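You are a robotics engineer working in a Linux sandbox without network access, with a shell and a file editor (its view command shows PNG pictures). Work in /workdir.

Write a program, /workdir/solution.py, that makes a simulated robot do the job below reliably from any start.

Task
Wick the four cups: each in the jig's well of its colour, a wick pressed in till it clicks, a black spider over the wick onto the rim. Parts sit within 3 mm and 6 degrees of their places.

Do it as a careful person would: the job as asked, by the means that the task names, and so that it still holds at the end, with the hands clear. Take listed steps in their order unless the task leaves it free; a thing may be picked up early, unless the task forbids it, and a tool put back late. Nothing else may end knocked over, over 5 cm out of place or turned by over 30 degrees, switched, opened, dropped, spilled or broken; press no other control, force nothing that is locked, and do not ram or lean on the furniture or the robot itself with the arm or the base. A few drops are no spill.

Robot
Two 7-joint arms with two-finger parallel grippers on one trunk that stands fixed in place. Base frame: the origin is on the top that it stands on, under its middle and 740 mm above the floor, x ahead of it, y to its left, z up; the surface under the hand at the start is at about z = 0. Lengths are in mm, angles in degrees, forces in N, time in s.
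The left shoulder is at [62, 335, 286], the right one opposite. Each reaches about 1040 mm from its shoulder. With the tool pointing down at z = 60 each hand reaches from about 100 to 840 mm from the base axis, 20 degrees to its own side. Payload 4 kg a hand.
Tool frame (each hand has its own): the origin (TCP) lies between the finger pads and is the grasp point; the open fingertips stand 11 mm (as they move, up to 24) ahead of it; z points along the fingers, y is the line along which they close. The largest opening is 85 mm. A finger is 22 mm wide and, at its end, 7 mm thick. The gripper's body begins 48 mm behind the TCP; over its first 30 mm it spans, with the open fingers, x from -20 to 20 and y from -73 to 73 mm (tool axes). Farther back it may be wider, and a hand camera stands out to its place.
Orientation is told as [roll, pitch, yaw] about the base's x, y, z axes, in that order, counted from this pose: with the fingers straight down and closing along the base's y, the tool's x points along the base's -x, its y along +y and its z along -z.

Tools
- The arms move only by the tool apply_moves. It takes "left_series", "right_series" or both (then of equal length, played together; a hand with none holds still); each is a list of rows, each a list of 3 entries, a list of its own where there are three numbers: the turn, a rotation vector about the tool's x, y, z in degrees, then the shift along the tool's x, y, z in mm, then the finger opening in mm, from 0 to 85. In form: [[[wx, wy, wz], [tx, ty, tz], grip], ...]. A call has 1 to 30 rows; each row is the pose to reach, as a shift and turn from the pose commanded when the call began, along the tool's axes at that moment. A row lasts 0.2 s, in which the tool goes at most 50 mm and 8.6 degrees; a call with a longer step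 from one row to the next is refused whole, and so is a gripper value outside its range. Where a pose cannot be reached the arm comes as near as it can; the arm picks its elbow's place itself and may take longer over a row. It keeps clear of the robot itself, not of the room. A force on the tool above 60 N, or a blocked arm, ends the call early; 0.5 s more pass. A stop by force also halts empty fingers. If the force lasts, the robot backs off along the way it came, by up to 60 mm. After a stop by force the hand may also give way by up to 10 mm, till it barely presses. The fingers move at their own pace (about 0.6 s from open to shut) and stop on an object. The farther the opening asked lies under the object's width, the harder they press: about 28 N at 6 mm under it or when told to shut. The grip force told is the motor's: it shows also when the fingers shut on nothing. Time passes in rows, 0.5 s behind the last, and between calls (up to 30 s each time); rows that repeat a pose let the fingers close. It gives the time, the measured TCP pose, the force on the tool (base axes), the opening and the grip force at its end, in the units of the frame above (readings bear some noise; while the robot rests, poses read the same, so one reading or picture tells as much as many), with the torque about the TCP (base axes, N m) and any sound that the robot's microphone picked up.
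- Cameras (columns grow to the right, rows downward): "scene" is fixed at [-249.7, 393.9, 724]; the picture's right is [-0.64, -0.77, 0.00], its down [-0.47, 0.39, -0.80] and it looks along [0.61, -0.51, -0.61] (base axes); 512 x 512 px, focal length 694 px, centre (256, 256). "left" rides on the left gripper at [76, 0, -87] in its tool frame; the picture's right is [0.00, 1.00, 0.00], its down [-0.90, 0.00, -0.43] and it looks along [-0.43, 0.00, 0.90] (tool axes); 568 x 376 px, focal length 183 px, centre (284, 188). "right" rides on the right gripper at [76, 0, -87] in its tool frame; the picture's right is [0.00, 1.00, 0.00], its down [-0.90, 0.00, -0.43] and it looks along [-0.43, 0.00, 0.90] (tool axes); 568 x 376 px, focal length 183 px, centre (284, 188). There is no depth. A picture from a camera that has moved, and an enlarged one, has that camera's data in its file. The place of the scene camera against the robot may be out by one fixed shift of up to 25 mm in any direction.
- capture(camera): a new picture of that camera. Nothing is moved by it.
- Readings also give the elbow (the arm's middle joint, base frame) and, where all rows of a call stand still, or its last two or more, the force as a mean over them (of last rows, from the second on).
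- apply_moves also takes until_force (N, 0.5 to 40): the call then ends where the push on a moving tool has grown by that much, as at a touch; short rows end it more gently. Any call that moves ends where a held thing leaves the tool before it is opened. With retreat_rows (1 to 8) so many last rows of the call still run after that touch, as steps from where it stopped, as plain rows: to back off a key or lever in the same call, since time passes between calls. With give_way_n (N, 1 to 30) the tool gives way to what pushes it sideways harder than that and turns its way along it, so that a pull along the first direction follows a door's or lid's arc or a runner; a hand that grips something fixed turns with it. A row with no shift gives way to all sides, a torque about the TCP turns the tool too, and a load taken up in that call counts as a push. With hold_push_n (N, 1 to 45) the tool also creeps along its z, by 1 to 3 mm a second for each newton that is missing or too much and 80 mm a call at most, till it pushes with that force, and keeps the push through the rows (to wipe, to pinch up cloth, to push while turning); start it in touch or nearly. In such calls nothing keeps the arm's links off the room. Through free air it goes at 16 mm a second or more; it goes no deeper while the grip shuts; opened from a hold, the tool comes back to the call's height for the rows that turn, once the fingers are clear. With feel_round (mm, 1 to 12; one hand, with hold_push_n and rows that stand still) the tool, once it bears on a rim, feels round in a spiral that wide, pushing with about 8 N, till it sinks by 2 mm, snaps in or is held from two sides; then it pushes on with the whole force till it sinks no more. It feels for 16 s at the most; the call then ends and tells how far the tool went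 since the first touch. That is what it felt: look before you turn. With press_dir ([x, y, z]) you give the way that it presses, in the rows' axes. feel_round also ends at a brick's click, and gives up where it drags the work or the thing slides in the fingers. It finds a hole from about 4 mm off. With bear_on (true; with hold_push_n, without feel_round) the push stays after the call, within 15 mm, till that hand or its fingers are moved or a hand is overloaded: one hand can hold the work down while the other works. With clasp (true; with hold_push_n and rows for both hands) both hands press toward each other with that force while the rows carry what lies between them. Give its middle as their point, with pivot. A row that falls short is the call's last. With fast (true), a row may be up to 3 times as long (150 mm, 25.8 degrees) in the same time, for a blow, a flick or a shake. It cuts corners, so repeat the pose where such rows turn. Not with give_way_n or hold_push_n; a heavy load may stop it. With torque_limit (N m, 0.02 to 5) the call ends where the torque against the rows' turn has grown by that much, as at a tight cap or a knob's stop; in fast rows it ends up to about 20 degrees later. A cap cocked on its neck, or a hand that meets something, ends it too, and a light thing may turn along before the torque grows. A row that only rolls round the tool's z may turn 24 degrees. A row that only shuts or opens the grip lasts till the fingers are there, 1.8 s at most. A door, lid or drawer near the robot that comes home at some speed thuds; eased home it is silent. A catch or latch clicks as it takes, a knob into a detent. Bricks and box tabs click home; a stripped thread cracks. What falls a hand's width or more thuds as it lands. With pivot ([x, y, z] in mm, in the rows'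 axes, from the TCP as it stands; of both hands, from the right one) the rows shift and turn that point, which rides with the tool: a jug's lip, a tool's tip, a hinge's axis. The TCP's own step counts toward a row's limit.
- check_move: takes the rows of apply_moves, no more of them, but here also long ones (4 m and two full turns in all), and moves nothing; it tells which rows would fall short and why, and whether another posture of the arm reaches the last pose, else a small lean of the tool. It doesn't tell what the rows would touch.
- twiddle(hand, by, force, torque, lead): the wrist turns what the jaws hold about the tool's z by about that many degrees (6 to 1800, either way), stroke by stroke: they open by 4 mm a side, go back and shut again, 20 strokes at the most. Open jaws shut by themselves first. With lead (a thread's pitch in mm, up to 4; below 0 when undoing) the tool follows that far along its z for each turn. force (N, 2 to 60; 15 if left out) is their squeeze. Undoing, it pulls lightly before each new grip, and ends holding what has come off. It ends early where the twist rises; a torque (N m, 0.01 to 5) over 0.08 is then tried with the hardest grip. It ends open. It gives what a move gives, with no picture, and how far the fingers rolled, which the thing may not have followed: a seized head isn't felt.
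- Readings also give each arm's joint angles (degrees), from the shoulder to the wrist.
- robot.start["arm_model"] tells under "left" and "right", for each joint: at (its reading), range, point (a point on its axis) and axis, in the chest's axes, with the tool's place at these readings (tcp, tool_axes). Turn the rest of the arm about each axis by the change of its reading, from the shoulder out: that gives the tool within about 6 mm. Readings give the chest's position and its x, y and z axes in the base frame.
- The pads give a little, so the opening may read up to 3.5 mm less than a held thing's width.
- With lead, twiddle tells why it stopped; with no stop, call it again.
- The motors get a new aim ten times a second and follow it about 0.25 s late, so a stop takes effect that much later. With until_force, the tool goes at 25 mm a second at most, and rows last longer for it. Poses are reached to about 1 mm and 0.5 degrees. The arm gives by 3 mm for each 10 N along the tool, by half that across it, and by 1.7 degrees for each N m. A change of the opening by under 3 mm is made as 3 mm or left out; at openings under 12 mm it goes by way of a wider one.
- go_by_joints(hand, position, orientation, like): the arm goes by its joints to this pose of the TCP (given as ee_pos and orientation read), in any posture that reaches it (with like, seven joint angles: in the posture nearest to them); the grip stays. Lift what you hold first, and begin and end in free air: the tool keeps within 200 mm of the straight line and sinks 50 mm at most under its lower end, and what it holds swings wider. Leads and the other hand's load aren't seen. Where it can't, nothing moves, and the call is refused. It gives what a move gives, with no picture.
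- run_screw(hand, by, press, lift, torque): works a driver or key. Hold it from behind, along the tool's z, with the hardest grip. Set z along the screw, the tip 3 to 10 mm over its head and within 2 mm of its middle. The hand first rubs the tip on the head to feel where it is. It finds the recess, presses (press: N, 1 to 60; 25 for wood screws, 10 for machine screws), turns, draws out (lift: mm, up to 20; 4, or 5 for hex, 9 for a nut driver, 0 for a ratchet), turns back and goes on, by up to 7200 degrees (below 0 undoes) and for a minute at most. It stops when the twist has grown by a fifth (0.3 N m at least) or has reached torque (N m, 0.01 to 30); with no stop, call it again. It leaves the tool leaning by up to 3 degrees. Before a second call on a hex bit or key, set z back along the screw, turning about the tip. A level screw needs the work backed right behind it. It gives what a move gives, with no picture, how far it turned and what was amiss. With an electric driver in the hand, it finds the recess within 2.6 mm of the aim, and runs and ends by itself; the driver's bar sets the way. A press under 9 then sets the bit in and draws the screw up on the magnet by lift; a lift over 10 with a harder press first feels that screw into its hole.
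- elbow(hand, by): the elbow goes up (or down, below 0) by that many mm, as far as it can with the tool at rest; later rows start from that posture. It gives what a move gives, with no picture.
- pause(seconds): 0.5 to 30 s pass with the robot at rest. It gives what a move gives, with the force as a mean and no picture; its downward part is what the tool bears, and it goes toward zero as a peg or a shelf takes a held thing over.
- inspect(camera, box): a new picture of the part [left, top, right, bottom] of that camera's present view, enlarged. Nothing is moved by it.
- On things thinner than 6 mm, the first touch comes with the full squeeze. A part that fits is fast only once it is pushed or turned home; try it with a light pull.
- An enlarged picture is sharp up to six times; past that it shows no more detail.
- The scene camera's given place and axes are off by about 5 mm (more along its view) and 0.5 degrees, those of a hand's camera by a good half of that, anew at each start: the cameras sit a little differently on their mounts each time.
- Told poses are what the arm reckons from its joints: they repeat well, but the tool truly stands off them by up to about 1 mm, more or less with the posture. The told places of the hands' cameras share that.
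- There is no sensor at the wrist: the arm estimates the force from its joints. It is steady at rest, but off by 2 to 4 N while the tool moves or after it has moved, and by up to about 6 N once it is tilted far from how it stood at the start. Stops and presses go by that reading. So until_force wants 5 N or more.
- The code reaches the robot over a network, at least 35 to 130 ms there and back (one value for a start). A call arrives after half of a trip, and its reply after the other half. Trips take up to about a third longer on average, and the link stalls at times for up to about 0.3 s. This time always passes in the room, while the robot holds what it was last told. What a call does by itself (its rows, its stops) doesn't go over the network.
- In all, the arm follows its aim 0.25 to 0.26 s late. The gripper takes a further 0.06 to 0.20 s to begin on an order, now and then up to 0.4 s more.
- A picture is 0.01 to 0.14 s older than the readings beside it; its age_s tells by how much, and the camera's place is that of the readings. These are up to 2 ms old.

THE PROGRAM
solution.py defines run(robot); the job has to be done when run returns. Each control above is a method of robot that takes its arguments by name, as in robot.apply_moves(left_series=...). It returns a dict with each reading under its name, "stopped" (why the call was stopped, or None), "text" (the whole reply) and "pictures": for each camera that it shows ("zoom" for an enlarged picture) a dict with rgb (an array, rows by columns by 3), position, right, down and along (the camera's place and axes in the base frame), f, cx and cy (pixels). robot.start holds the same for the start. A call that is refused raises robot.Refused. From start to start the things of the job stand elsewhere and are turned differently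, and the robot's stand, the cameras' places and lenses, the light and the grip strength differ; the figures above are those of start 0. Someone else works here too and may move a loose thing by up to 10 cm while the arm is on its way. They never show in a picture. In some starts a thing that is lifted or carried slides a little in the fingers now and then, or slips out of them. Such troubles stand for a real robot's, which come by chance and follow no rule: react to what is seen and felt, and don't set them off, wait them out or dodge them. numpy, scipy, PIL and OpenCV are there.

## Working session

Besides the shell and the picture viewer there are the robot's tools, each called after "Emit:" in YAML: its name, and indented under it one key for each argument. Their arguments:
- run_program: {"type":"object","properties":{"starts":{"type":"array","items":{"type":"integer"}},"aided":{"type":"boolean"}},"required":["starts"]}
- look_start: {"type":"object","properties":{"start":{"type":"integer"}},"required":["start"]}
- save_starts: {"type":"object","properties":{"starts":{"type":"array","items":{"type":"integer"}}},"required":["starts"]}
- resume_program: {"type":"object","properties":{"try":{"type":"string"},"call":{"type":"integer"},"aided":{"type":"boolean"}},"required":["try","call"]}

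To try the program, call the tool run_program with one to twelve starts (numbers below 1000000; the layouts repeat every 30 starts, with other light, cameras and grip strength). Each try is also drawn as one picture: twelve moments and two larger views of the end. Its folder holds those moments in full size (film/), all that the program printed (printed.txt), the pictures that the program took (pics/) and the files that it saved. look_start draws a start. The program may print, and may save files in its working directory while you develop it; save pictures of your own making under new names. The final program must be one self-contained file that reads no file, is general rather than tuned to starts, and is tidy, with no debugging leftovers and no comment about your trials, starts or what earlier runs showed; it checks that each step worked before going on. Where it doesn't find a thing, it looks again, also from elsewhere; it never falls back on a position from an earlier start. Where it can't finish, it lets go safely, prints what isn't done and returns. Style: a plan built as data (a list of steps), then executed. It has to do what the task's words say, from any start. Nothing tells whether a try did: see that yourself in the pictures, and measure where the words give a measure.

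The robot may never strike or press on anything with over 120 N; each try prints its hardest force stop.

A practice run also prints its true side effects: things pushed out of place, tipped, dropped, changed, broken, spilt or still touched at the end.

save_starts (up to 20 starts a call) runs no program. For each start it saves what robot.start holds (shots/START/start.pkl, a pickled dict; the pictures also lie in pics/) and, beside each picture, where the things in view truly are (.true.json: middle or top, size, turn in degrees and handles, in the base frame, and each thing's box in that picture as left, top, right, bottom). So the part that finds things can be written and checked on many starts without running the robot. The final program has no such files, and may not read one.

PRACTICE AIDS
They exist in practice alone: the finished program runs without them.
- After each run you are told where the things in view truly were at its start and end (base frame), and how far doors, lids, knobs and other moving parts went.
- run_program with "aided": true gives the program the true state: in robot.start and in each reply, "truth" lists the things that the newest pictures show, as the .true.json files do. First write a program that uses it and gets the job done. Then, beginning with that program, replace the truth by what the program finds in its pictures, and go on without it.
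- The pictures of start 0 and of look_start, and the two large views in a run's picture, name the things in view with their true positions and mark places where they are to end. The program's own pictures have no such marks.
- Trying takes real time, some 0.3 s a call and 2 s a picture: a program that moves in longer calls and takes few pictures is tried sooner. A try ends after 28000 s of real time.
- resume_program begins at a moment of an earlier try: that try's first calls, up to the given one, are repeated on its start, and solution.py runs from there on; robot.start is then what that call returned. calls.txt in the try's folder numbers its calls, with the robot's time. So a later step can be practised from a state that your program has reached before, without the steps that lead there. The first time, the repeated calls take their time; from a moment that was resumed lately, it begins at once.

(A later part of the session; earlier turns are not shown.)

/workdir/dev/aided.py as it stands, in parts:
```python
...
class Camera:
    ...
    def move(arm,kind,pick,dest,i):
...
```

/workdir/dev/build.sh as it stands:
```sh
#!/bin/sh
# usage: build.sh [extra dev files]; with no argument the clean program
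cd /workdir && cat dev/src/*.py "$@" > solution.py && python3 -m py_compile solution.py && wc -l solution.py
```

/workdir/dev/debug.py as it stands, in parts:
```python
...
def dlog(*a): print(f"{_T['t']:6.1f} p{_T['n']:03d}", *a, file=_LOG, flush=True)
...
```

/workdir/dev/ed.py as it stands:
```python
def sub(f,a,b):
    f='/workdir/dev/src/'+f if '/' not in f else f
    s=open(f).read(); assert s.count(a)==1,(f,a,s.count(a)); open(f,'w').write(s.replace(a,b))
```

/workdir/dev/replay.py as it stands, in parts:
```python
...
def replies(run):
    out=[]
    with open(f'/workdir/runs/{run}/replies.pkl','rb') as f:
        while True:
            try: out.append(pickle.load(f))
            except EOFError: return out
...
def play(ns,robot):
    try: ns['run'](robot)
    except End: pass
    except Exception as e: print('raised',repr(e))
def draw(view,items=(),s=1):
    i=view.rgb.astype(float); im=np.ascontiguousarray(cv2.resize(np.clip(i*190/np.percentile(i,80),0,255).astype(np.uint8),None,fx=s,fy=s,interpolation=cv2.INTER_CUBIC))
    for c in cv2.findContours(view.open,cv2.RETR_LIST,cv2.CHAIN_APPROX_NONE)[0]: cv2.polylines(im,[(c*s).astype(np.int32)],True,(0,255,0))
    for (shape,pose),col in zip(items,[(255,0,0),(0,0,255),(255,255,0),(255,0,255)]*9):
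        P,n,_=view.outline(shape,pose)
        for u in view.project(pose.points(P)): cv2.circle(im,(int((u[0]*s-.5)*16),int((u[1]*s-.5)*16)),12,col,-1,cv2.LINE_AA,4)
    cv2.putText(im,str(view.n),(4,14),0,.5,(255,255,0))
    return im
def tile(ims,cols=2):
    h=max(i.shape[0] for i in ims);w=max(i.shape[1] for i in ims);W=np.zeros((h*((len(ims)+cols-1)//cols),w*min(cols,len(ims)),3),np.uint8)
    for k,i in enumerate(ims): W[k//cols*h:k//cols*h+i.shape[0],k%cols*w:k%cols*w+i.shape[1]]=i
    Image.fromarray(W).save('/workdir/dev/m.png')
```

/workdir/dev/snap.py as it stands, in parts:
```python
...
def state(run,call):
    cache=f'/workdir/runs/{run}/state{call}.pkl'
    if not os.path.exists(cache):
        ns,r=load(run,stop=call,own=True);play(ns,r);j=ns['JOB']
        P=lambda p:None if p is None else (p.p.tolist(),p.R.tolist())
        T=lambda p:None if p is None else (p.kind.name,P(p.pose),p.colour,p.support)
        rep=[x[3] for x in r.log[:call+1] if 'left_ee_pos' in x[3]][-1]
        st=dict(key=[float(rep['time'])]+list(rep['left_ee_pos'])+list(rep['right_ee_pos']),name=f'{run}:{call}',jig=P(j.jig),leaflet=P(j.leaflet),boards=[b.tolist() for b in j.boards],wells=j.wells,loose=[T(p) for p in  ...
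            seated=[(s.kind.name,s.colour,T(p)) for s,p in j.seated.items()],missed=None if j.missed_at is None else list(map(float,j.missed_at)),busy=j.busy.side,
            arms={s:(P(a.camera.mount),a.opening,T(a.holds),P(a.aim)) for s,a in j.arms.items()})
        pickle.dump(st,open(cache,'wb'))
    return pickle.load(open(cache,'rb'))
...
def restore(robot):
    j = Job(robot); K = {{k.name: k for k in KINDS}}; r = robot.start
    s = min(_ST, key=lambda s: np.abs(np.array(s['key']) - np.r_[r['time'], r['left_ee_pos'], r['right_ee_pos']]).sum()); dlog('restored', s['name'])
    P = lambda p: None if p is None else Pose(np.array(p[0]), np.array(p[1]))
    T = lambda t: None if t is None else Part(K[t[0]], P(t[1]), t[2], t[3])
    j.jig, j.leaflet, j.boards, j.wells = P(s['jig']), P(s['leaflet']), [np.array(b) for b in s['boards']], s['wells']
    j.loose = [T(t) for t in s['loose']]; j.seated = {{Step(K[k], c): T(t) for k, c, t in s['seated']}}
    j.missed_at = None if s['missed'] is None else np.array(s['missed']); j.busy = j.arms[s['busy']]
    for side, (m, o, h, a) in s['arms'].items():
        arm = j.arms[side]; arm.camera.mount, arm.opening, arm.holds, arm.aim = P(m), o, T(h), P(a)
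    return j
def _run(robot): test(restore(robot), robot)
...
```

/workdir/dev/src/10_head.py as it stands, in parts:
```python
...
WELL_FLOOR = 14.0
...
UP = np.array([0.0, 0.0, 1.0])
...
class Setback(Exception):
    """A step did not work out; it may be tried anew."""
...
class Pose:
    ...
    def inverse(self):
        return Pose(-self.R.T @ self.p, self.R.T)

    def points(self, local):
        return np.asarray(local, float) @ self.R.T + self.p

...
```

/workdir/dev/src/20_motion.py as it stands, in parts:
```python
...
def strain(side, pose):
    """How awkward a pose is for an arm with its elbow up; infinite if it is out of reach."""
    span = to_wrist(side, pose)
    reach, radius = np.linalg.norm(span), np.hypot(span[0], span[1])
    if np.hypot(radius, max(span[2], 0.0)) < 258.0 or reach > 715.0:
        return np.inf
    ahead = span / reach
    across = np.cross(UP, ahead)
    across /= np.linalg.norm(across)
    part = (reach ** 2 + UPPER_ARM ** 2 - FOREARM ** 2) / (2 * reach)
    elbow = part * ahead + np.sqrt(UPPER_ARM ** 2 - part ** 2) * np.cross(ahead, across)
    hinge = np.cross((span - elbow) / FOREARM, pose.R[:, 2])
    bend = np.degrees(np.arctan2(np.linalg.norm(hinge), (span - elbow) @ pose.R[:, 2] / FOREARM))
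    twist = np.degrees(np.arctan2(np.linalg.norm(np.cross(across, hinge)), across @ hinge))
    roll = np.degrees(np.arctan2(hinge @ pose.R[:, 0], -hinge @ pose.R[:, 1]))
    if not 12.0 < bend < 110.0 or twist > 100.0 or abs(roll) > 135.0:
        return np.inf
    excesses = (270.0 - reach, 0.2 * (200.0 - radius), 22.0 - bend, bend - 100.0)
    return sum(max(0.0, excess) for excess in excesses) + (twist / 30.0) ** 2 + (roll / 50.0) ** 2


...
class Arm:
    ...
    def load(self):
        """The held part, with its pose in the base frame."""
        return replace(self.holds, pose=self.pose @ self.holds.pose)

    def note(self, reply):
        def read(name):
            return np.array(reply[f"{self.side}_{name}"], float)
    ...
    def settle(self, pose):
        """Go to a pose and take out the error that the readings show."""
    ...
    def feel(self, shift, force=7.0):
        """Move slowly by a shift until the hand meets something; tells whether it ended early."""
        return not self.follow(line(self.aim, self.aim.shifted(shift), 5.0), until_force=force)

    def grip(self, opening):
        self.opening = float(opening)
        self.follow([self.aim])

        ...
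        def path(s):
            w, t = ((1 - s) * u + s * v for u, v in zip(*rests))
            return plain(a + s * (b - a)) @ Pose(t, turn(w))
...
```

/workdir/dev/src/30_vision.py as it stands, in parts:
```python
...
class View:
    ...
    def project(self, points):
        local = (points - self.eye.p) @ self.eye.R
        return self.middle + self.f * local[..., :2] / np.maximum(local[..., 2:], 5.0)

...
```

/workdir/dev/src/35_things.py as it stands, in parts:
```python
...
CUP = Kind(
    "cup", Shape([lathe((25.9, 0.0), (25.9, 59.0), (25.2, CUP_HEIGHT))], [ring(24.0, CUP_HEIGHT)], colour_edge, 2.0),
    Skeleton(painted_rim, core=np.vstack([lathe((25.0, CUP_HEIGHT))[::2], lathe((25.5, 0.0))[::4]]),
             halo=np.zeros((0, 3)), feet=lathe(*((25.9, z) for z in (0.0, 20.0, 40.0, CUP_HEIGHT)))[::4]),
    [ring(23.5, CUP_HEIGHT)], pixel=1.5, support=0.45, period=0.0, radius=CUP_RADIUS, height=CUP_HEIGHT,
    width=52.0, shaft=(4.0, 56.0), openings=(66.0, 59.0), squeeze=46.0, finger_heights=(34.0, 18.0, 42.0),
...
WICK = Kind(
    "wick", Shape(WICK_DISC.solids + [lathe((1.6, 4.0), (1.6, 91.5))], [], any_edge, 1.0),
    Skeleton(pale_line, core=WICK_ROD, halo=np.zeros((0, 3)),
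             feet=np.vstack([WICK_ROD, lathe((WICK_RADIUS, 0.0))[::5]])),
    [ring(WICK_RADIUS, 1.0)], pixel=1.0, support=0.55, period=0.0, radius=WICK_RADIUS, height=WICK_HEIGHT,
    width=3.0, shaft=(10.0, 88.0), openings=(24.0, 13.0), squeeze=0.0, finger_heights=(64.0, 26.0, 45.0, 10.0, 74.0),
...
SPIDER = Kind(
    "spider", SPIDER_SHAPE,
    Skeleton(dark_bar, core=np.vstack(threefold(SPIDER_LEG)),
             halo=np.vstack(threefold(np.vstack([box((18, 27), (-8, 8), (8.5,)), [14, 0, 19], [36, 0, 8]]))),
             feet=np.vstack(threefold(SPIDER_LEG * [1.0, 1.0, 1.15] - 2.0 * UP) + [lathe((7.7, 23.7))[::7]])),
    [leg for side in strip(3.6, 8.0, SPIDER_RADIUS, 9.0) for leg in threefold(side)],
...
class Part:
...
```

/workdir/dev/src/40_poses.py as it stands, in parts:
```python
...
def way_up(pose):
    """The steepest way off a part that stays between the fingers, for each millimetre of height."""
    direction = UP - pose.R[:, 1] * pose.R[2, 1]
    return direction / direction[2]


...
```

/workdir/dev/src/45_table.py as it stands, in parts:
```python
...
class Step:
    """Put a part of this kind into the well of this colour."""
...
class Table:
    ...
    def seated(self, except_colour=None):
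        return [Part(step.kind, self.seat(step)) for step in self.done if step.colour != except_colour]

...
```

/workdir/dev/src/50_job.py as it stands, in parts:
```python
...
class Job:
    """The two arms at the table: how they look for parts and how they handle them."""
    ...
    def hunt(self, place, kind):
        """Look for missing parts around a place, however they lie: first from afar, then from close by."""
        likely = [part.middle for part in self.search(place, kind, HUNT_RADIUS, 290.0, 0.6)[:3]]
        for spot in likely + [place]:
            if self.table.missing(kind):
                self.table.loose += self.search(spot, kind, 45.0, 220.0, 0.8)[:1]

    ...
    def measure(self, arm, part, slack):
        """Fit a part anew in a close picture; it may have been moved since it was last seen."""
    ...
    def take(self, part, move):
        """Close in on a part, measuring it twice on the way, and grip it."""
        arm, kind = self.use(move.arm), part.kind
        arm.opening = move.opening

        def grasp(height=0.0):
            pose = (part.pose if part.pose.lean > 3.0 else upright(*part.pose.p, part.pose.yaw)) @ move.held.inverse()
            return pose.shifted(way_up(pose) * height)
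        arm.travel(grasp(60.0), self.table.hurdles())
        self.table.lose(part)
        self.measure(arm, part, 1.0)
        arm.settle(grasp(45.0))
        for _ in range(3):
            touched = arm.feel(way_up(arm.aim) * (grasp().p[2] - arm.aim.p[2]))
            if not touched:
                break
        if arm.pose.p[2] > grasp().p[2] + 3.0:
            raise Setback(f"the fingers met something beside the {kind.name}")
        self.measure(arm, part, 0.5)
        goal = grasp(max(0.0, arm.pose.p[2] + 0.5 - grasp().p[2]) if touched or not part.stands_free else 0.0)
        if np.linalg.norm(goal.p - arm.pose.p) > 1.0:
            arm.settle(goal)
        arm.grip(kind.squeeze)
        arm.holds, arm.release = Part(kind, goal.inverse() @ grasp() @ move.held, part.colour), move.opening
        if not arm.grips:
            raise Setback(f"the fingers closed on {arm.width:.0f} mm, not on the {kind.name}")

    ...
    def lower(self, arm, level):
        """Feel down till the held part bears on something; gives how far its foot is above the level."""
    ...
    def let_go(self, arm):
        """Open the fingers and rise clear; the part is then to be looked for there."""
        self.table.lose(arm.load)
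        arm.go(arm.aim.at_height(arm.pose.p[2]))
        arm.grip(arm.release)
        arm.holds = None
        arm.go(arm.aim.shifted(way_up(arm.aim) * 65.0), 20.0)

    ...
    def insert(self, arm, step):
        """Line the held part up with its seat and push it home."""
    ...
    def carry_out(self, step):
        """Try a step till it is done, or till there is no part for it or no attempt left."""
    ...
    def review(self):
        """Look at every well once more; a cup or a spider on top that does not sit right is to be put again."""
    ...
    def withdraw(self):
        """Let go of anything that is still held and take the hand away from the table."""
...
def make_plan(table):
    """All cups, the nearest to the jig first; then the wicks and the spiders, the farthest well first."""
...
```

```bash
cd /workdir && python3 - <<'EOF'
exec(open('/workdir/dev/ed.py').read())
f='50_job.py'
sub(f,'''        for _ in range(3):
            touched = arm.feel(way_up(arm.aim) * (grasp().p[2] - arm.aim.p[2]))
            if not touched:
                break
        if arm.pose.p[2] > grasp().p[2] + 3.0:
            raise Setback(f"the fingers met something beside the {kind.name}")
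        self.measure(arm, part, 0.5)
        goal = grasp(max(0.0, arm.pose.p[2] + 0.5 - grasp().p[2]) if touched or not part.stands_free else 0.0)
        if np.linalg.norm(goal.p - arm.pose.p) > 1.0:
            arm.settle(goal)
        arm.grip(kind.squeeze)
        arm.holds, arm.release = Part(kind, goal.inverse() @ grasp() @ move.held, part.colour), move.opening
''','''        for _ in range(3):
            if not arm.feel(way_up(arm.aim) * (grasp(-2.5 * part.lies).p[2] - arm.aim.p[2])):
                break
        if arm.pose.p[2] > grasp().p[2] + 3.0:
            raise Setback(f"the fingers met something beside the {kind.name}")
        self.measure(arm, part, 0.5)
        goal = grasp(part.lies * max(0.0, arm.pose.p[2] + 0.4 - grasp().p[2]))
        if part.lies or np.linalg.norm(goal.p - arm.pose.p) > 1.0:
            arm.settle(goal)
        arm.grip(kind.squeeze)
        arm.holds, arm.release = Part(kind, goal.inverse() @ grasp() @ move.held, part.colour), move.opening
''')
f='20_motion.py'
sub(f,"excesses = (270.0 - reach, 0.2 * (200.0 - radius), 22.0 - bend, bend - 100.0)","excesses = (270.0 - reach, 0.3 * (reach - 670.0), 0.2 * (200.0 - radius), 22.0 - bend, bend - 100.0)")
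f='/workdir/dev/snap.py'
sub(f,"ns,r=load(run,stop=call,own=True);play(ns,r);j=ns['JOB']","ns,r=load(run,stop=call,own=True);play(ns,r);J=ns['JOB'];j=J.table")
sub(f,"seated=[(s.kind.name,s.colour,T(p)) for s,p in j.seated.items()],missed=None if j.missed_at is None else list(map(float,j.missed_at)),busy=j.busy.side,","seated=[(s.kind.name,s.colour,None) for s in j.done],lost={k.name:list(map(float,v)) for k,v in j.lost_at.items()},busy=J.busy.side,")
sub(f,"T(a.holds),P(a.aim)) for s,a in j.arms.items()})","T(a.holds),P(a.aim),a.release) for s,a in J.arms.items()})")
sub(f,"    j = Job(robot); K =","    J = Job(robot); j = J.table; K =")
sub(f,"j.seated = {{Step(K[k], c): T(t) for k, c, t in s['seated']}}","j.done = [Step(K[k], c) for k, c, t in s['seated']]")
sub(f,"    j.missed_at = None if s['missed'] is None else np.array(s['missed']); j.busy = j.arms[s['busy']]","    j.lost_at = {{K[k]: np.array(v) for k, v in s.get('lost', {{}}).items()}}; J.busy = J.arms[s['busy']]")
sub(f,'''    for side, (m, o, h, a) in s['arms'].items():
        arm = j.arms[side]; arm.camera.mount, arm.opening, arm.holds, arm.aim = P(m), o, T(h), P(a)
    return j''','''    for side, (m, o, h, a, *rel) in s['arms'].items():
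        arm = J.arms[side]; arm.camera.mount, arm.opening, arm.holds, arm.aim = P(m), o, T(h), P(a); arm.release = (rel or [85.0])[0]
    return J''')
EOF
cat > dev/t_rest.py <<'EOF'
def test(job, robot):
    t = job.table; t.loose = []
    kinds = [CUP] if not t.done else [WICK, SPIDER]
    side = 1 if not t.done else -1
    for kind in kinds:
        job.hunt(t.jig.p + [30, 110 * side, 0], kind)
    for step in [s for s in make_plan(t) if s.kind in kinds]:
        job.carry_out(step)
    job.review(); job.withdraw()
    print('done:', len(t.done))
EOF
dev/build.sh dev/debug.py
```

```text
1808 solution.py
```

Emit:
run_program:
  starts: [105,3]

```text
start 105: the program ran to its end; ended at 720 s after 642 calls; force stops 0; side effects: none; picture: runs/036_start105/film.png
truly, at the start (base frame, mm): wicking jig middle [225.0, 3.0, 16.0], turned -90.0 degrees; candle cup middle [249.0, 246.0, 38.0], turned -91.0 degrees; wick spider middle [263.0, -282.0, 20.0], turned 172.0 degrees; candle cup middle [338.0, 333.0, 38.0], turned -91.0 degrees; wick spider middle [244.0, -368.0, 20.0], turned -90.0 degrees; candle cup middle [250.0, 334.0, 38.0], turned -91.0 degrees; wick spider middle [336.0, -286.0, 20.0], turned -90.0 degrees; candle cup middle [337.0, 245.0, 38.0], turned -91.0 degrees; wick spider middle [358.0, -367.0, 20.0], turned -116.0 degrees; stiff wick middle [218.0, -217.0, 54.0], turned -90.0 degrees; stiff wick middle [266.0, -217.0, 54.0], turned -90.0 degrees; stiff wick middle [314.0, -217.0, 54.0], turned -90.0 degrees; stiff wick middle [362.0, -217.0, 54.0], turned -90.0 degrees; wicking leaflet middle [564.0, 26.0, 133.0], turned -92.0 degrees; wick board middle [290.0, -302.0, 4.0], turned -90.0 degrees; cup board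 middle [293.0, 289.0, 4.0], turned -91.0 degrees
truly, at the end (base frame, mm): wicking jig middle [225.0, 3.0, 16.0], turned -90.0 degrees; candle cup middle [234.0, 120.0, 44.0], turned -106.0 degrees; wick spider middle [240.0, 120.0, 79.0], turned -90.0 degrees; candle cup middle [233.0, 42.0, 44.0], turned -150.0 degrees; wick spider middle [229.0, -30.0, 79.0], turned 29.0 degrees; candle cup middle [232.0, -36.0, 44.0], turned -165.0 degrees; wick spider middle [240.0, 42.0, 79.0], turned -89.0 degrees; candle cup middle [233.0, -113.0, 44.0], turned -135.0 degrees; wick spider middle [239.0, -114.0, 79.0], turned -89.0 degrees; stiff wick middle [234.0, 120.0, 65.0], turned -39.0 degrees; stiff wick middle [233.0, 42.0, 65.0], turned -52.0 degrees; stiff wick middle [232.0, -36.0, 65.0], turned -54.0 degrees; stiff wick middle [233.0, -113.0, 65.0], turned -68.0 degrees; wick board middle [290.0, -302.0, 4.0], turned -90.0 degrees; cup board middle [293.0, 289.0, 4.0], turned -91.0 degrees
With the cup for the orange well: the cup does not go home.

start 3: the program ran to its end; ended at 717 s after 830 calls; force stops 0; side effects: none; picture: runs/036_start3/film.png
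truly, at the start (base frame, mm): wicking jig middle [240.0, 48.0, 16.0], turned 57.0 degrees; candle cup middle [281.0, 303.0, 38.0], turned -95.0 degrees; wick spider middle [312.0, -241.0, 20.0], turned -69.0 degrees; candle cup middle [376.0, 383.0, 38.0], turned -95.0 degrees; wick spider middle [294.0, -318.0, 20.0], turned -90.0 degrees; candle cup middle [288.0, 391.0, 38.0], turned -95.0 degrees; wick spider middle [386.0, -236.0, 20.0], turned -90.0 degrees; candle cup middle [368.0, 295.0, 38.0], turned -95.0 degrees; wick spider middle [386.0, -318.0, 20.0], turned -90.0 degrees; stiff wick middle [268.0, -167.0, 54.0], turned -90.0 degrees; stiff wick middle [316.0, -167.0, 54.0], turned -90.0 degrees; stiff wick middle [364.0, -167.0, 54.0], turned -90.0 degrees; stiff wick middle [412.0, -167.0, 54.0], turned -90.0 degrees; wicking leaflet middle [604.0, 80.0, 133.0], turned -88.0 degrees; wick board middle [340.0, -252.0, 4.0], turned -90.0 degrees; cup board middle [328.0, 343.0, 4.0], turned -95.0 degrees
truly, at the end (base frame, mm): wicking jig middle [240.0, 48.0, 16.0], turned 57.0 degrees; candle cup middle [170.0, -47.0, 44.0], turned -142.0 degrees; wick spider middle [301.0, 154.0, 79.0], turned -63.0 degrees; candle cup middle [213.0, 19.0, 44.0], turned 172.0 degrees; wick spider middle [218.0, 22.0, 79.0], turned -63.0 degrees; candle cup middle [254.0, 86.0, 44.0], turned 173.0 degrees; wick spider middle [260.0, 89.0, 79.0], turned -63.0 degrees; candle cup middle [296.0, 151.0, 44.0], turned -116.0 degrees; wick spider middle [176.0, -44.0, 79.0], turned -65.0 degrees; stiff wick middle [254.0, 86.0, 65.0], turned -62.0 degrees; stiff wick middle [296.0, 151.0, 65.0], turned -55.0 degrees; stiff wick middle [213.0, 19.0, 65.0], turned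 -41.0 degrees; stiff wick middle [170.0, -47.0, 65.0], turned -43.0 degrees; cup board middle [328.0, 343.0, 4.0], turned -95.0 degrees; wick board middle [340.0, -252.0, 4.0], turned -90.0 degrees; wicking leaflet middle [604.0, 80.0, 133.0], turned -88.0 degrees
With the cup for the purple well: the left hand: stopped in row 9 (left hand): the held thing left the tool; the commanded pose is now the measured one.
```

```bash
cd /workdir && sed -n 1,75p runs/036_start105/dev.log | cut -c1-210; tail -1 runs/036_start105/dev.log
```

```text
  15.0 p007     SHORT right [268.3   0.2 330.6  -0.1   0.1] [ 63.6 -12.1  53.5 108.3  10.   79.3 -12.5]
  31.7 p021 calibrate True [0.9 4.  5.8] jig [225.5   3.6   0. ] yaw-90.1 ['pink', 'teal', 'orange', 'purple'] 
  31.7 p021 survey leaflet [475.8  31.5   0. ] yaw-2.5 boards [array([ 289.8, -300.5]), array([293.6, 289.4])] cpu3
  39.5 p026 scan [ 290. -300.] [] 
  48.1 p039 scan [ 290. -300.] [ wick@[ 218.  -216.2    7.6] yaw0 lean0.0 s0.90,  wick@[ 266.4 -216.4    7.8] yaw0 lean0.0 s0.88,  wick@[ 314.7 -216.5    7.7] yaw0 lean0.0 s0.87,  wick@[ 362.9 -216.7    7.4] ya
  55.8 p050 scan [ 290. -300.] [ spider@[ 238.5 -367.5    8.7] yaw-0 lean0.0 s0.78,  spider@[ 352.3 -363.7    9. ] yaw93 lean0.0 s0.71,  spider@[ 264.8 -275.8    9.7] yaw22 lean0.0 s0.69,  spider@[ 330.6 -285.9
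  77.3 p065 calibrate True [-1.5 -0.3  3.5] jig [225.2   2.7   0. ] yaw-90.1 ['pink', 'teal', 'orange', 'purple'] 
  77.3 p065 survey leaflet [475.8  31.5   0. ] yaw-2.5 boards [array([ 289.8, -300.5]), array([293.6, 289.4])] cpu3
  89.3 p078 scan [294. 289.] [teal cup@[337.9 332.1   8. ] yaw0 lean0.0 s0.82, purple cup@[337.  244.2   7.9] yaw0 lean0.0 s0.82, orange cup@[249.7 333.1   8. ] yaw0 lean0.0 s0.77, pink cup@[248.7 245.2   7.8] 
  99.5 p093 scan [249. 245.] [purple cup@[336.7 244.6   8.1] yaw0 lean0.0 s0.81, teal cup@[337.6 332.7   7.3] yaw0 lean0.0 s0.73, pink cup@[248.7 245.5   8.2] yaw0 lean0.0 s0.70, orange cup@[249.  334.2   6.6] 
  99.5 p093 is_home False the cup for the pink well pink cup@[248.7 245.5   8.2] yaw0 lean0.0 s0.70 seat [233.4 119.7  14. ] yaw-0.1 
  99.5 p093 plan pink cup@[248.7 245.5   8.2] yaw0 lean0.0 s0.70 -> left open66 tcp@[ 2.  -1.2 56.9] to [233.4 119.7  14. ] yaw-15.1 lean0 polar[341. -50.  71.   5.  12.] from polar[274. -27.  65.  -3.  12.] ro
 104.0 p097 measure pink cup@[248.5 245.5   7.6] yaw0 lean0.4 s0.70 
 109.5 p102 measure pink cup@[248.6 245.7   7.6] yaw0 lean0.4 s0.70 
 110.7 p103 take l[250.6 244.4  64.5] w51.5 
 115.2 p107 in hand shift [ 0.4 -0.3 -0. ] turn [ 0.2  0.2 -0. ]
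 116.4 p109 aim_at [233.7 119.5  14. ] yaw-0.1 
 120.5 p112 lower above -0.5 F[ 3.2 -1.9  1.1] 
 124.0 p116 is_home True the cup for the pink well pink cup@[234.4 119.4  14.2] yaw-0 lean0.2 s0.69 seat [233.7 119.5  14. ] yaw-0.1 
 133.7 p128 scan [337. 245.] [purple cup@[336.9 244.2   7.8] yaw0 lean0.0 s0.80, orange cup@[249.2 333.6   7.1] yaw0 lean0.0 s0.75, teal cup@[337.8 332.2   7.5] yaw0 lean0.0 s0.69] 
 133.7 p128 is_home False the cup for the purple well purple cup@[336.9 244.2   7.8] yaw0 lean0.0 s0.80 seat [ 233.4 -114.5   14. ] yaw-0.1 
 133.7 p128 plan purple cup@[336.9 244.2   7.8] yaw0 lean0.0 s0.80 -> left open66 tcp@[ 0.7 -0.4 55.8] to [ 233.4 -114.5   14. ] yaw-45.1 lean0 polar[503. -69.  70.  -6.   4.] from polar[311. -19.  64. -11.   4
 138.5 p132 measure purple cup@[336.9 244.5   7.7] yaw0 lean0.4 s0.80 
 147.0 p140 measure purple cup@[336.9 244.6   7.6] yaw0 lean0.5 s0.80 
 148.1 p141 take l[337.9 244.1  63. ] w51.5 
 156.9 p145 in hand shift [-0.3 -1.  -0.5] turn [ 0.3  0.2 -0. ]
 158.1 p147 aim_at [ 233.7 -114.5   14. ] yaw-0.1 
 164.9 p153 lower above -0.8 F[ 0.8 -1.6 -0.1] 
 168.8 p157 is_home True the cup for the purple well purple cup@[ 233.9 -115.8   14.4] yaw-0 lean0.4 s0.79 seat [ 233.7 -114.5   14. ] yaw-0.1 
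 178.6 p165 scan [249. 334.] [teal cup@[337.7 332.3   8.3] yaw0 lean0.0 s0.93, orange cup@[249.6 333.2   8.2] yaw0 lean0.0 s0.76] 
 178.6 p165 is_home False the cup for the orange well orange cup@[249.6 333.2   8.2] yaw0 lean0.0 s0.76 seat [233.8 -36.5  14. ] yaw-0.1 
 178.6 p165 plan orange cup@[249.6 333.2   8.2] yaw0 lean0.0 s0.76 -> left open66 tcp@[ 3.1  0.  57.3] to [233.8 -36.5  14. ] yaw-60.1 lean0 polar[497. -64.  71.   4.  16.] from polar[276.  -0.  66.   0.  16.] 
 183.2 p169 measure orange cup@[249.4 333.4   7.7] yaw-0 lean0.5 s0.76 
 191.7 p177 measure orange cup@[248.9 333.6   7.6] yaw-0 lean0.7 s0.76 
 197.7 p183 take l[252.4 333.5  64.8] w52.1 
 207.4 p188 in hand shift [-0.1 -0.9 -0. ] turn [ 0.4  1.  -0. ]
 208.7 p190 aim_at [235.  -37.1  14. ] yaw0.0 
 215.2 p196 lower above 14.6 F[ 1.4  1.6 -0.6] 
 217.3 p199 in hand shift [ 0.4 -0.1 -0.8] turn [ 0.3 -1.7  0. ]
 218.5 p201 aim_at [234.4 -37.1  14. ] yaw0.0 
 225.9 p208 lower above 14.5 F[-0.2 -0.6 -1.9] 
 228.0 p211 in hand shift [ 0.1 -0.1  0.1] turn [-0.2 -2.1  0. ]
 229.3 p213 aim_at [234.6 -36.9  14. ] yaw0.0 
 236.7 p220 lower above 14.2 F[ 1.1  0.9 -2.1] 
 244.9 p226 lower above -0.8 F[0.6 1.  4.8] 
 249.0 p230 recover l[354.4 -37.5 154.7] w66.3 lost [('cup', array([351.6, -33.3,  29.9]))] 
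 258.0 p242 scan [352. -33.] [orange cup@[353.3 -36.4   0.5] yaw0 lean0.0 s0.82, teal cup@[337.7 332.3   8.3] yaw0 lean0.0 s0.93] 
 265.3 p253 scan [353. -36.] [orange cup@[353.2 -36.5   0.5] yaw0 lean0.0 s0.82, teal cup@[337.7 332.3   8.3] yaw0 lean0.0 s0.93] 
 265.3 p253 is_home False the cup for the orange well orange cup@[353.2 -36.5   0.5] yaw0 lean0.0 s0.82 seat [234.6 -36.9  14. ] yaw0.0 
 265.3 p253 plan orange cup@[353.2 -36.5   0.5] yaw0 lean0.0 s0.82 -> left open66 tcp@[ 0.   0.  55.1] to [234.6 -36.9  14. ] yaw-15.0 lean0 polar[410. -65.  69.   5.  -0.] from polar[472. -52.  56.   7.  -0.] 
 270.1 p257 measure orange cup@[353.6 -36.6   0. ] yaw0 lean0.4 s0.82 
 278.6 p265 measure orange cup@[353.8 -36.4  -0.6] yaw0 lean0.2 s0.82 
 280.0 p266 take l[354.  -37.1  55.2] w51.5 
 284.5 p270 in hand shift [-0.2 -0.7  0.5] turn [-0.   0.1 -0.1]
 285.8 p272 aim_at [233.9 -36.3  14. ] yaw-0.2 
 292.7 p278 lower above -0.9 F[ 2.3 -1.1  0.6] 
 296.2 p282 is_home True the cup for the orange well orange cup@[233.5 -36.7  14.5] yaw-0 lean0.3 s0.82 seat [233.9 -36.3  14. ] yaw-0.2 
 304.0 p288 scan [338. 332.] [teal cup@[337.9 332.2   7.9] yaw0 lean0.0 s0.73] 
 304.0 p288 is_home False the cup for the teal well teal cup@[337.9 332.2   7.9] yaw0 lean0.0 s0.73 seat [234.1  41.7  14. ] yaw-0.2 
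 304.0 p288 plan teal cup@[337.9 332.2   7.9] yaw0 lean0.0 s0.73 -> left open66 tcp@[ 0.8  0.  55.8] to [234.1  41.7  14. ] yaw-60.2 lean0 polar[362. -60.  70.  -1.   4.] from polar[298.  -1.  64.   1.   4.] ro
 309.0 p292 measure teal cup@[337.8 332.5   7.5] yaw-0 lean0.3 s0.73 
 317.5 p300 measure teal cup@[337.6 332.6   7.3] yaw-0 lean0.5 s0.73 
 318.9 p301 take l[338.8 332.3  63.2] w52.1 
 327.1 p306 in hand shift [ 0.1 -0.7 -0.2] turn [-0.   0.1  0. ]
 328.4 p308 aim_at [233.9  41.4  14. ] yaw-0.1 
 335.1 p314 lower above -0.4 F[1.7 1.1 0.7] 
 339.0 p318 is_home True the cup for the teal well teal cup@[234.7  40.8  14.5] yaw-0 lean0.2 s0.78 seat [233.9  41.4  14. ] yaw-0.1 
 351.4 p331 scan [ 218. -216.] [ wick@[ 266.1 -217.1    7.9] yaw0 lean0.0 s0.90,  wick@[ 314.2 -217.1    7.6] yaw0 lean0.0 s0.90,  wick@[ 217.7 -217.1    7.2] yaw0 lean0.0 s0.90,  wick@[ 362.4 -217.3    7. ] ya
 351.4 p331 plan  wick@[ 217.7 -217.1    7.2] yaw0 lean0.0 s0.90 -> right open24 tcp@[ 1.8  1.  89.8] to [234.1 119.4  19. ] yaw44.9 lean0 polar[552.  70. 109.   5.  12.] from polar[261.  35.  97.  -5.  12.] ro
 355.6 p335 measure  wick@[ 218.  -217.4    6.4] yaw-0 lean0.4 s0.90 
 363.1 p342 measure  wick@[ 217.8 -217.6    6.6] yaw-0 lean0.2 s0.90 
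 364.4 p343 take r[ 220.1 -216.    96.5] w2.8 
 372.3 p347 in hand shift [-0.  -0.2 -1.8] turn [ 0. -0.  0.]
 373.6 p349 aim_at [234.6 120.6  19. ] yaw-0.1 
 381.1 p354 lower above 1.5 F[-1.1  2.8  2.4] 
 719.9 p642 END cpu 38
```

```bash
cd /workdir && python3 - <<'EOF'
import sys;sys.path.insert(0,'dev')
from replay import *
R=replies('036_start105')
for n,name,kw,rep in R[5:9]+R[191:198]:
    print(n,name,{k:(len(v) if isinstance(v,list) else v) for k,v in kw.items()},rep.get('left_ee_pos'),rep.get('left_force'),rep.get('left_torque'),rep.get('stopped'),[ (k,rep[k]) for k in rep if 'reach' in k])
EOF
cat > dev/t_round.py <<'EOF'
def test(job, robot):
    arm = job.busy
    dlog(arm.load.pose.p, arm.aim.p, arm.pose.p)
    rep = robot.apply_moves(left_series=[[[0,0,0],[0,0,0],arm.opening]]*3, hold_push_n=12.0, feel_round=2.5, press_dir=(arm.aim.R.T @ -UP).tolist())
    arm.note(rep); print(rep['text'][:1500]); dlog(arm.load.pose.p, arm.load.pose.lean)
    arm.aim = arm.pose
    dlog(job.lower(arm, WELL_FLOOR)); job.let_go(arm)
EOF
python3 dev/snap.py dev/t_round.py 036_start105:196
```

```text
5 apply_moves {'right_series': 3} [330.5, 334.4, 329.8] [1.8, -0.6, -1.4] [0.2, 0.31, -0.17] None []
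6 apply_moves {'right_series': 25} [330.4, 334.4, 329.9] [1.9, -0.9, -1.2] [0.24, 0.33, -0.16] None []
7 elbow {'hand': 'right', 'by': 120.0} [330.5, 334.4, 329.8] [1.8, -0.8, -1.6] [0.24, 0.31, -0.16] None [('right hand out of reach, approached as far as the arm can', 'row 1')]
8 apply_moves {'right_series': 9} [330.4, 334.4, 329.8] [1.7, -0.9, -1.4] [0.24, 0.3, -0.17] None []
191 apply_moves {'left_series': 1} [235.5, -38.1, 96.4] [1.7, 1.1, -2.8] [-0.1, 0.36, -0.05] None []
192 pause {'seconds': 0.5} [235.6, -38.1, 96.5] [1.8, 1.2, -3.1] [-0.12, 0.38, -0.04] None []
193 apply_moves {'left_series': 1} [235.5, -39.4, 96.2] [1.3, 2.0, -3.0] [-0.27, 0.36, -0.02] None []
194 pause {'seconds': 0.5} [235.5, -39.5, 96.3] [1.4, 1.9, -3.1] [-0.26, 0.38, -0.02] None []
195 apply_moves {'left_series': 6, 'until_force': 7.0} [235.5, -39.5, 86.2] [2.0, 0.1, -1.3] [-0.01, 0.33, -0.06] stopped in row 4 (left hand): the force on the tool changed by as much as was asked; the commanded pose now lies on the row's line, as far along as the tool got []
196 apply_moves {'left_series': 4, 'until_force': 7.0} [235.2, -39.5, 85.9] [1.4, 1.6, -0.6] [-0.2, 0.25, 0.01] stopped in row 2 (left hand): the force on the tool changed by as much as was asked; the commanded pose now lies on the row's line, as far along as the tool got []
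197 apply_moves {'left_series': 2} [236.2, -39.2, 101.9] [0.4, -1.0, -3.3] [0.09, 0.18, -0.16] None []
1830 solution.py
```

Emit:
resume_program:
  try: "036_start105"
  call: 196

```text
start 105: the program ran to its end; ended at 226 s after 6 calls; force stops 0; side effects: none; picture: runs/037_start105/film.png
truly, at the start (base frame, mm): wicking jig middle [225.0, 3.0, 16.0], turned -90.0 degrees; candle cup middle [249.0, 246.0, 38.0], turned -91.0 degrees; wick spider middle [263.0, -282.0, 20.0], turned 172.0 degrees; candle cup middle [338.0, 333.0, 38.0], turned -91.0 degrees; wick spider middle [244.0, -368.0, 20.0], turned -90.0 degrees; candle cup middle [250.0, 334.0, 38.0], turned -91.0 degrees; wick spider middle [336.0, -286.0, 20.0], turned -90.0 degrees; candle cup middle [337.0, 245.0, 38.0], turned -91.0 degrees; wick spider middle [358.0, -367.0, 20.0], turned -116.0 degrees; stiff wick middle [218.0, -217.0, 54.0], turned -90.0 degrees; stiff wick middle [266.0, -217.0, 54.0], turned -90.0 degrees; stiff wick middle [314.0, -217.0, 54.0], turned -90.0 degrees; stiff wick middle [362.0, -217.0, 54.0], turned -90.0 degrees; wicking leaflet middle [564.0, 26.0, 133.0], turned -92.0 degrees; wick board middle [290.0, -302.0, 4.0], turned -90.0 degrees; cup board middle [293.0, 289.0, 4.0], turned -91.0 degrees
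truly, at the end (base frame, mm): wicking jig middle [225.0, 3.0, 16.0], turned -90.0 degrees; candle cup middle [234.0, 120.0, 44.0], turned -106.0 degrees; wick spider middle [263.0, -282.0, 20.0], turned 172.0 degrees; candle cup middle [338.0, 333.0, 38.0], turned -91.0 degrees; wick spider middle [244.0, -368.0, 20.0], turned -90.0 degrees; candle cup middle [227.0, -30.0, 51.0], turned -147.0 degrees; wick spider middle [336.0, -286.0, 20.0], turned -90.0 degrees; candle cup middle [233.0, -115.0, 44.0], turned -135.0 degrees; wick spider middle [358.0, -367.0, 20.0], turned -116.0 degrees; stiff wick middle [218.0, -217.0, 54.0], turned -90.0 degrees; stiff wick middle [266.0, -217.0, 54.0], turned -90.0 degrees; stiff wick middle [314.0, -217.0, 54.0], turned -90.0 degrees; stiff wick middle [362.0, -217.0, 54.0], turned -90.0 degrees; wick board middle [290.0, -302.0, 4.0], turned -90.0 degrees; wicking leaflet middle [564.0, 26.0, 133.0], turned -92.0 degrees; cup board middle [293.0, 289.0, 4.0], turned -91.0 degrees
time: 222.5
left_ee_pos: [230.0, -30.8, 77.5]
left_orientation: [0.3, -15.6, 119.1]
left_force: [2.0, 0.9, -0.5]
left_mean force: [-0.23, 4.07, 7.0]
left_torque: [-0.12, 0.51, 0.08]
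left_width: 52.1
left_grip_force: 19.9
left_joint angles: [58.7, 40.4, -7.8, 97.6, 4.1, 57.9, -7.2]
left_elbow: [206.0, 100.0, 606.9]
right_ee_pos: [329.7, -335.0, 329.5]
right_orientation: [-0.3, 0.1, -180.0]
right_force: [-2.0, 2.6, -0.1]
right_mean force: [-2.0, 2.66, -0.08]
right_torque: [-0.28, -0.38, 0.04]
right_width: 85.2
right_grip_force: 0.1
right_joint angles: [39.9, -7.8, 36.3, 108.2, 4.4, 78.0, -4.8]
right_elbow: [22.9, -369.0, 703.0]
left joints allow a turn about the tool's z of: [240.0, -220.0]
the left tool went since the first touch: [-5.4, 8.8, -8.5]
chest position: [0.1, -0.1, 285.8]
chest axes: [[1.0, 0.0, 0.0], [0.0, 1.0, 0.0], [0.0, 0.0, 1.0]]
stopped in row 3 (left hand): it sank and bears again, or is held from two sides; the commanded pose is now the measured one
```

```bash
cd /workdir && python3 - <<'EOF'
import sys;sys.path.insert(0,'dev')
from replay import *
ns,r=load('036_start105',stop=191,own=True);play(ns,r)
V=ns['VIEWS'];J=ns['JOB'];arm=J.busy
print(sorted(V)[-4:])
load_=ns['Part'](ns['CUP'],ns['Pose'](V[188].told.p,V[188].told.R)@arm.camera.place.inverse()@arm.holds.pose)
tile([draw(V[188],[(ns['CUP'].shape,load_.pose)],2),draw(V[190],[(ns['JIG'],J.table.jig),(ns['CUP'].shape,load_.pose)],2)],1)
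EOF
```

```text
[169, 177, 188, 190]
```

View /workdir/dev/m.png

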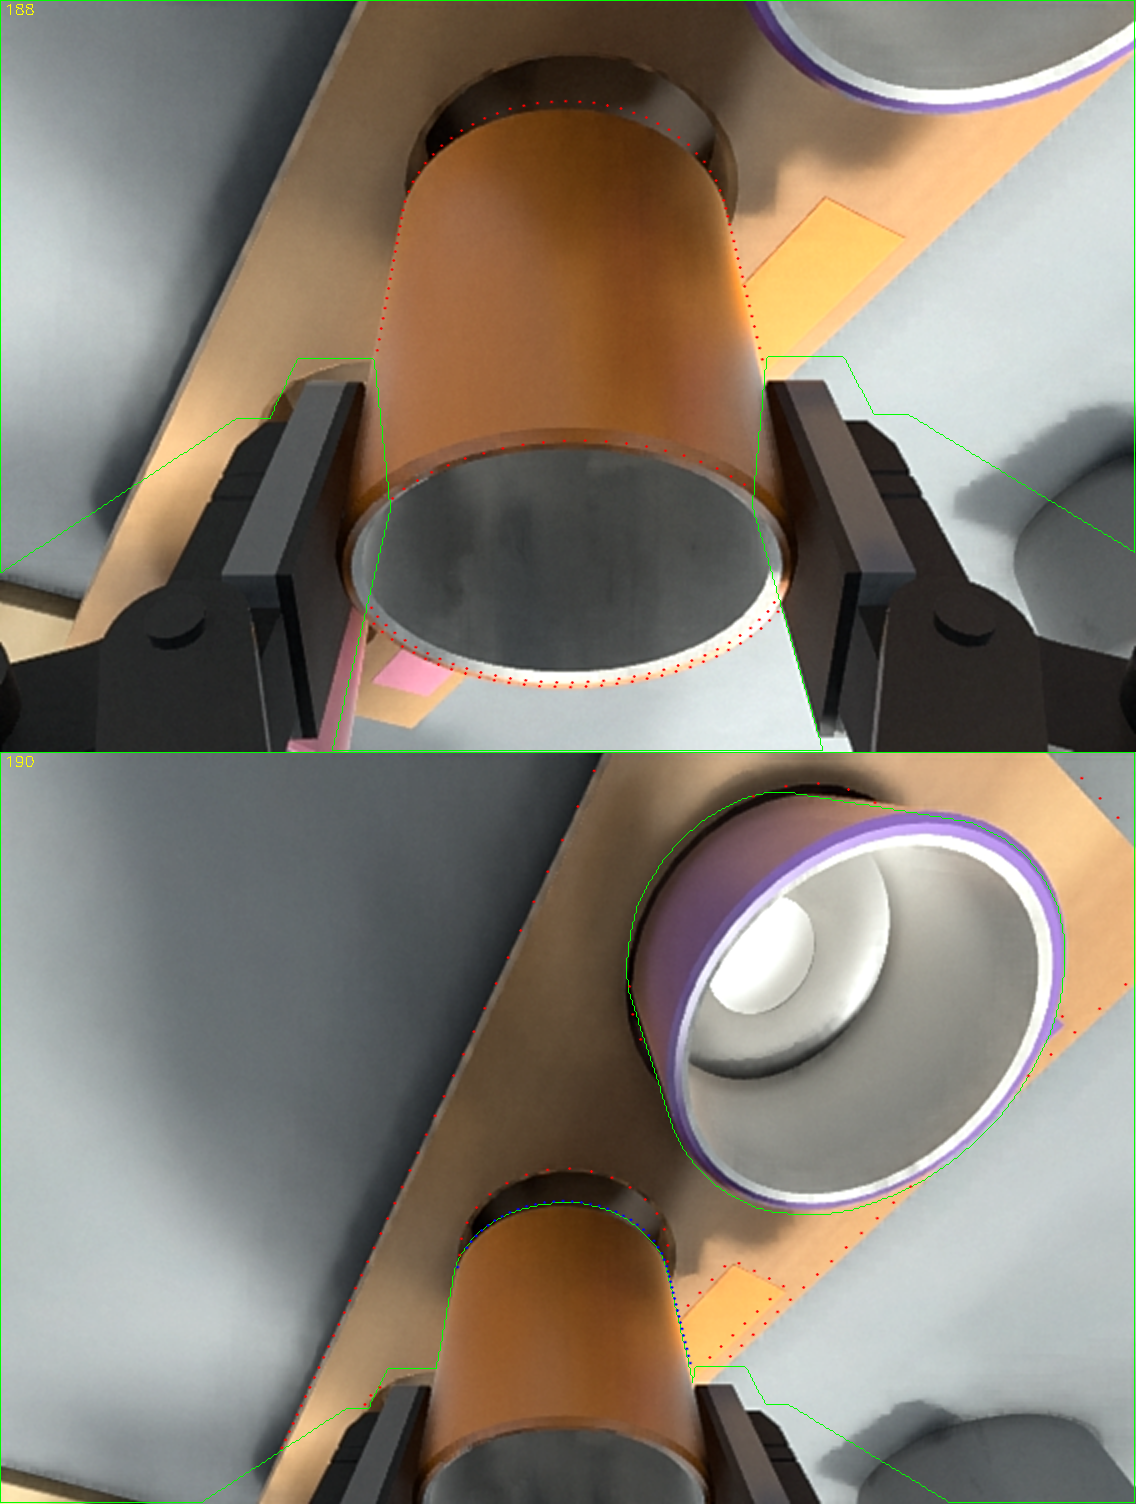

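```bash
cd /workdir && python3 - <<'EOF'
import sys;sys.path.insert(0,'dev')
from replay import *
ims=[]
for run,stop in (('036_start105',110),('036_start3',112)):
    ns,r=load(run,stop=stop,own=True);play(ns,r)
    V=ns['VIEWS'];J=ns['JOB'];jig=J.table.jig
    print(sorted(V))
    ks=sorted(V)
    for k,wx in ((ks[-1],-39),(ks[-1],39),([k for k in ks if 55<k<72][-2],39)):
        v=V[k]
        s=np.arange(-36,36,0.125);x,y=np.meshgrid(s+wx,-s+8)
        g=jig.points(np.stack([x,y,x*0+32],-1))
        im=v.read(v.project(g),v.rgb.astype(np.float32)); im=np.clip(im*190/np.percentile(v.rgb,80),0,255).astype(np.uint8)
        for rad,c in ((26.8,(255,0,0)),(29,(0,0,255))):
            for a in np.radians(np.arange(0,360,10)): cv2.circle(im,(int(288+8*rad*np.cos(a)),int(288+8*rad*np.sin(a))),1,c,-1)
        e=jig.inverse().points(v.eye.p)-[wx,8,32]; cv2.putText(im,f'{k} eye{np.round(e)}',(4,14),0,.5,(255,255,0))
        ims.append(im)
tile(ims,3)
EOF
```

```text
[46, 48, 50, 54, 56, 59, 62, 65, 68, 70, 72, 74, 76, 78, 81, 83, 85, 87, 89, 91, 93, 97, 102, 107, 109]
[19, 24, 27, 29, 32, 34, 36, 38, 40, 42, 45, 47, 49, 51, 53, 61, 66, 74, 80, 86, 92, 97, 102, 107, 112]
```

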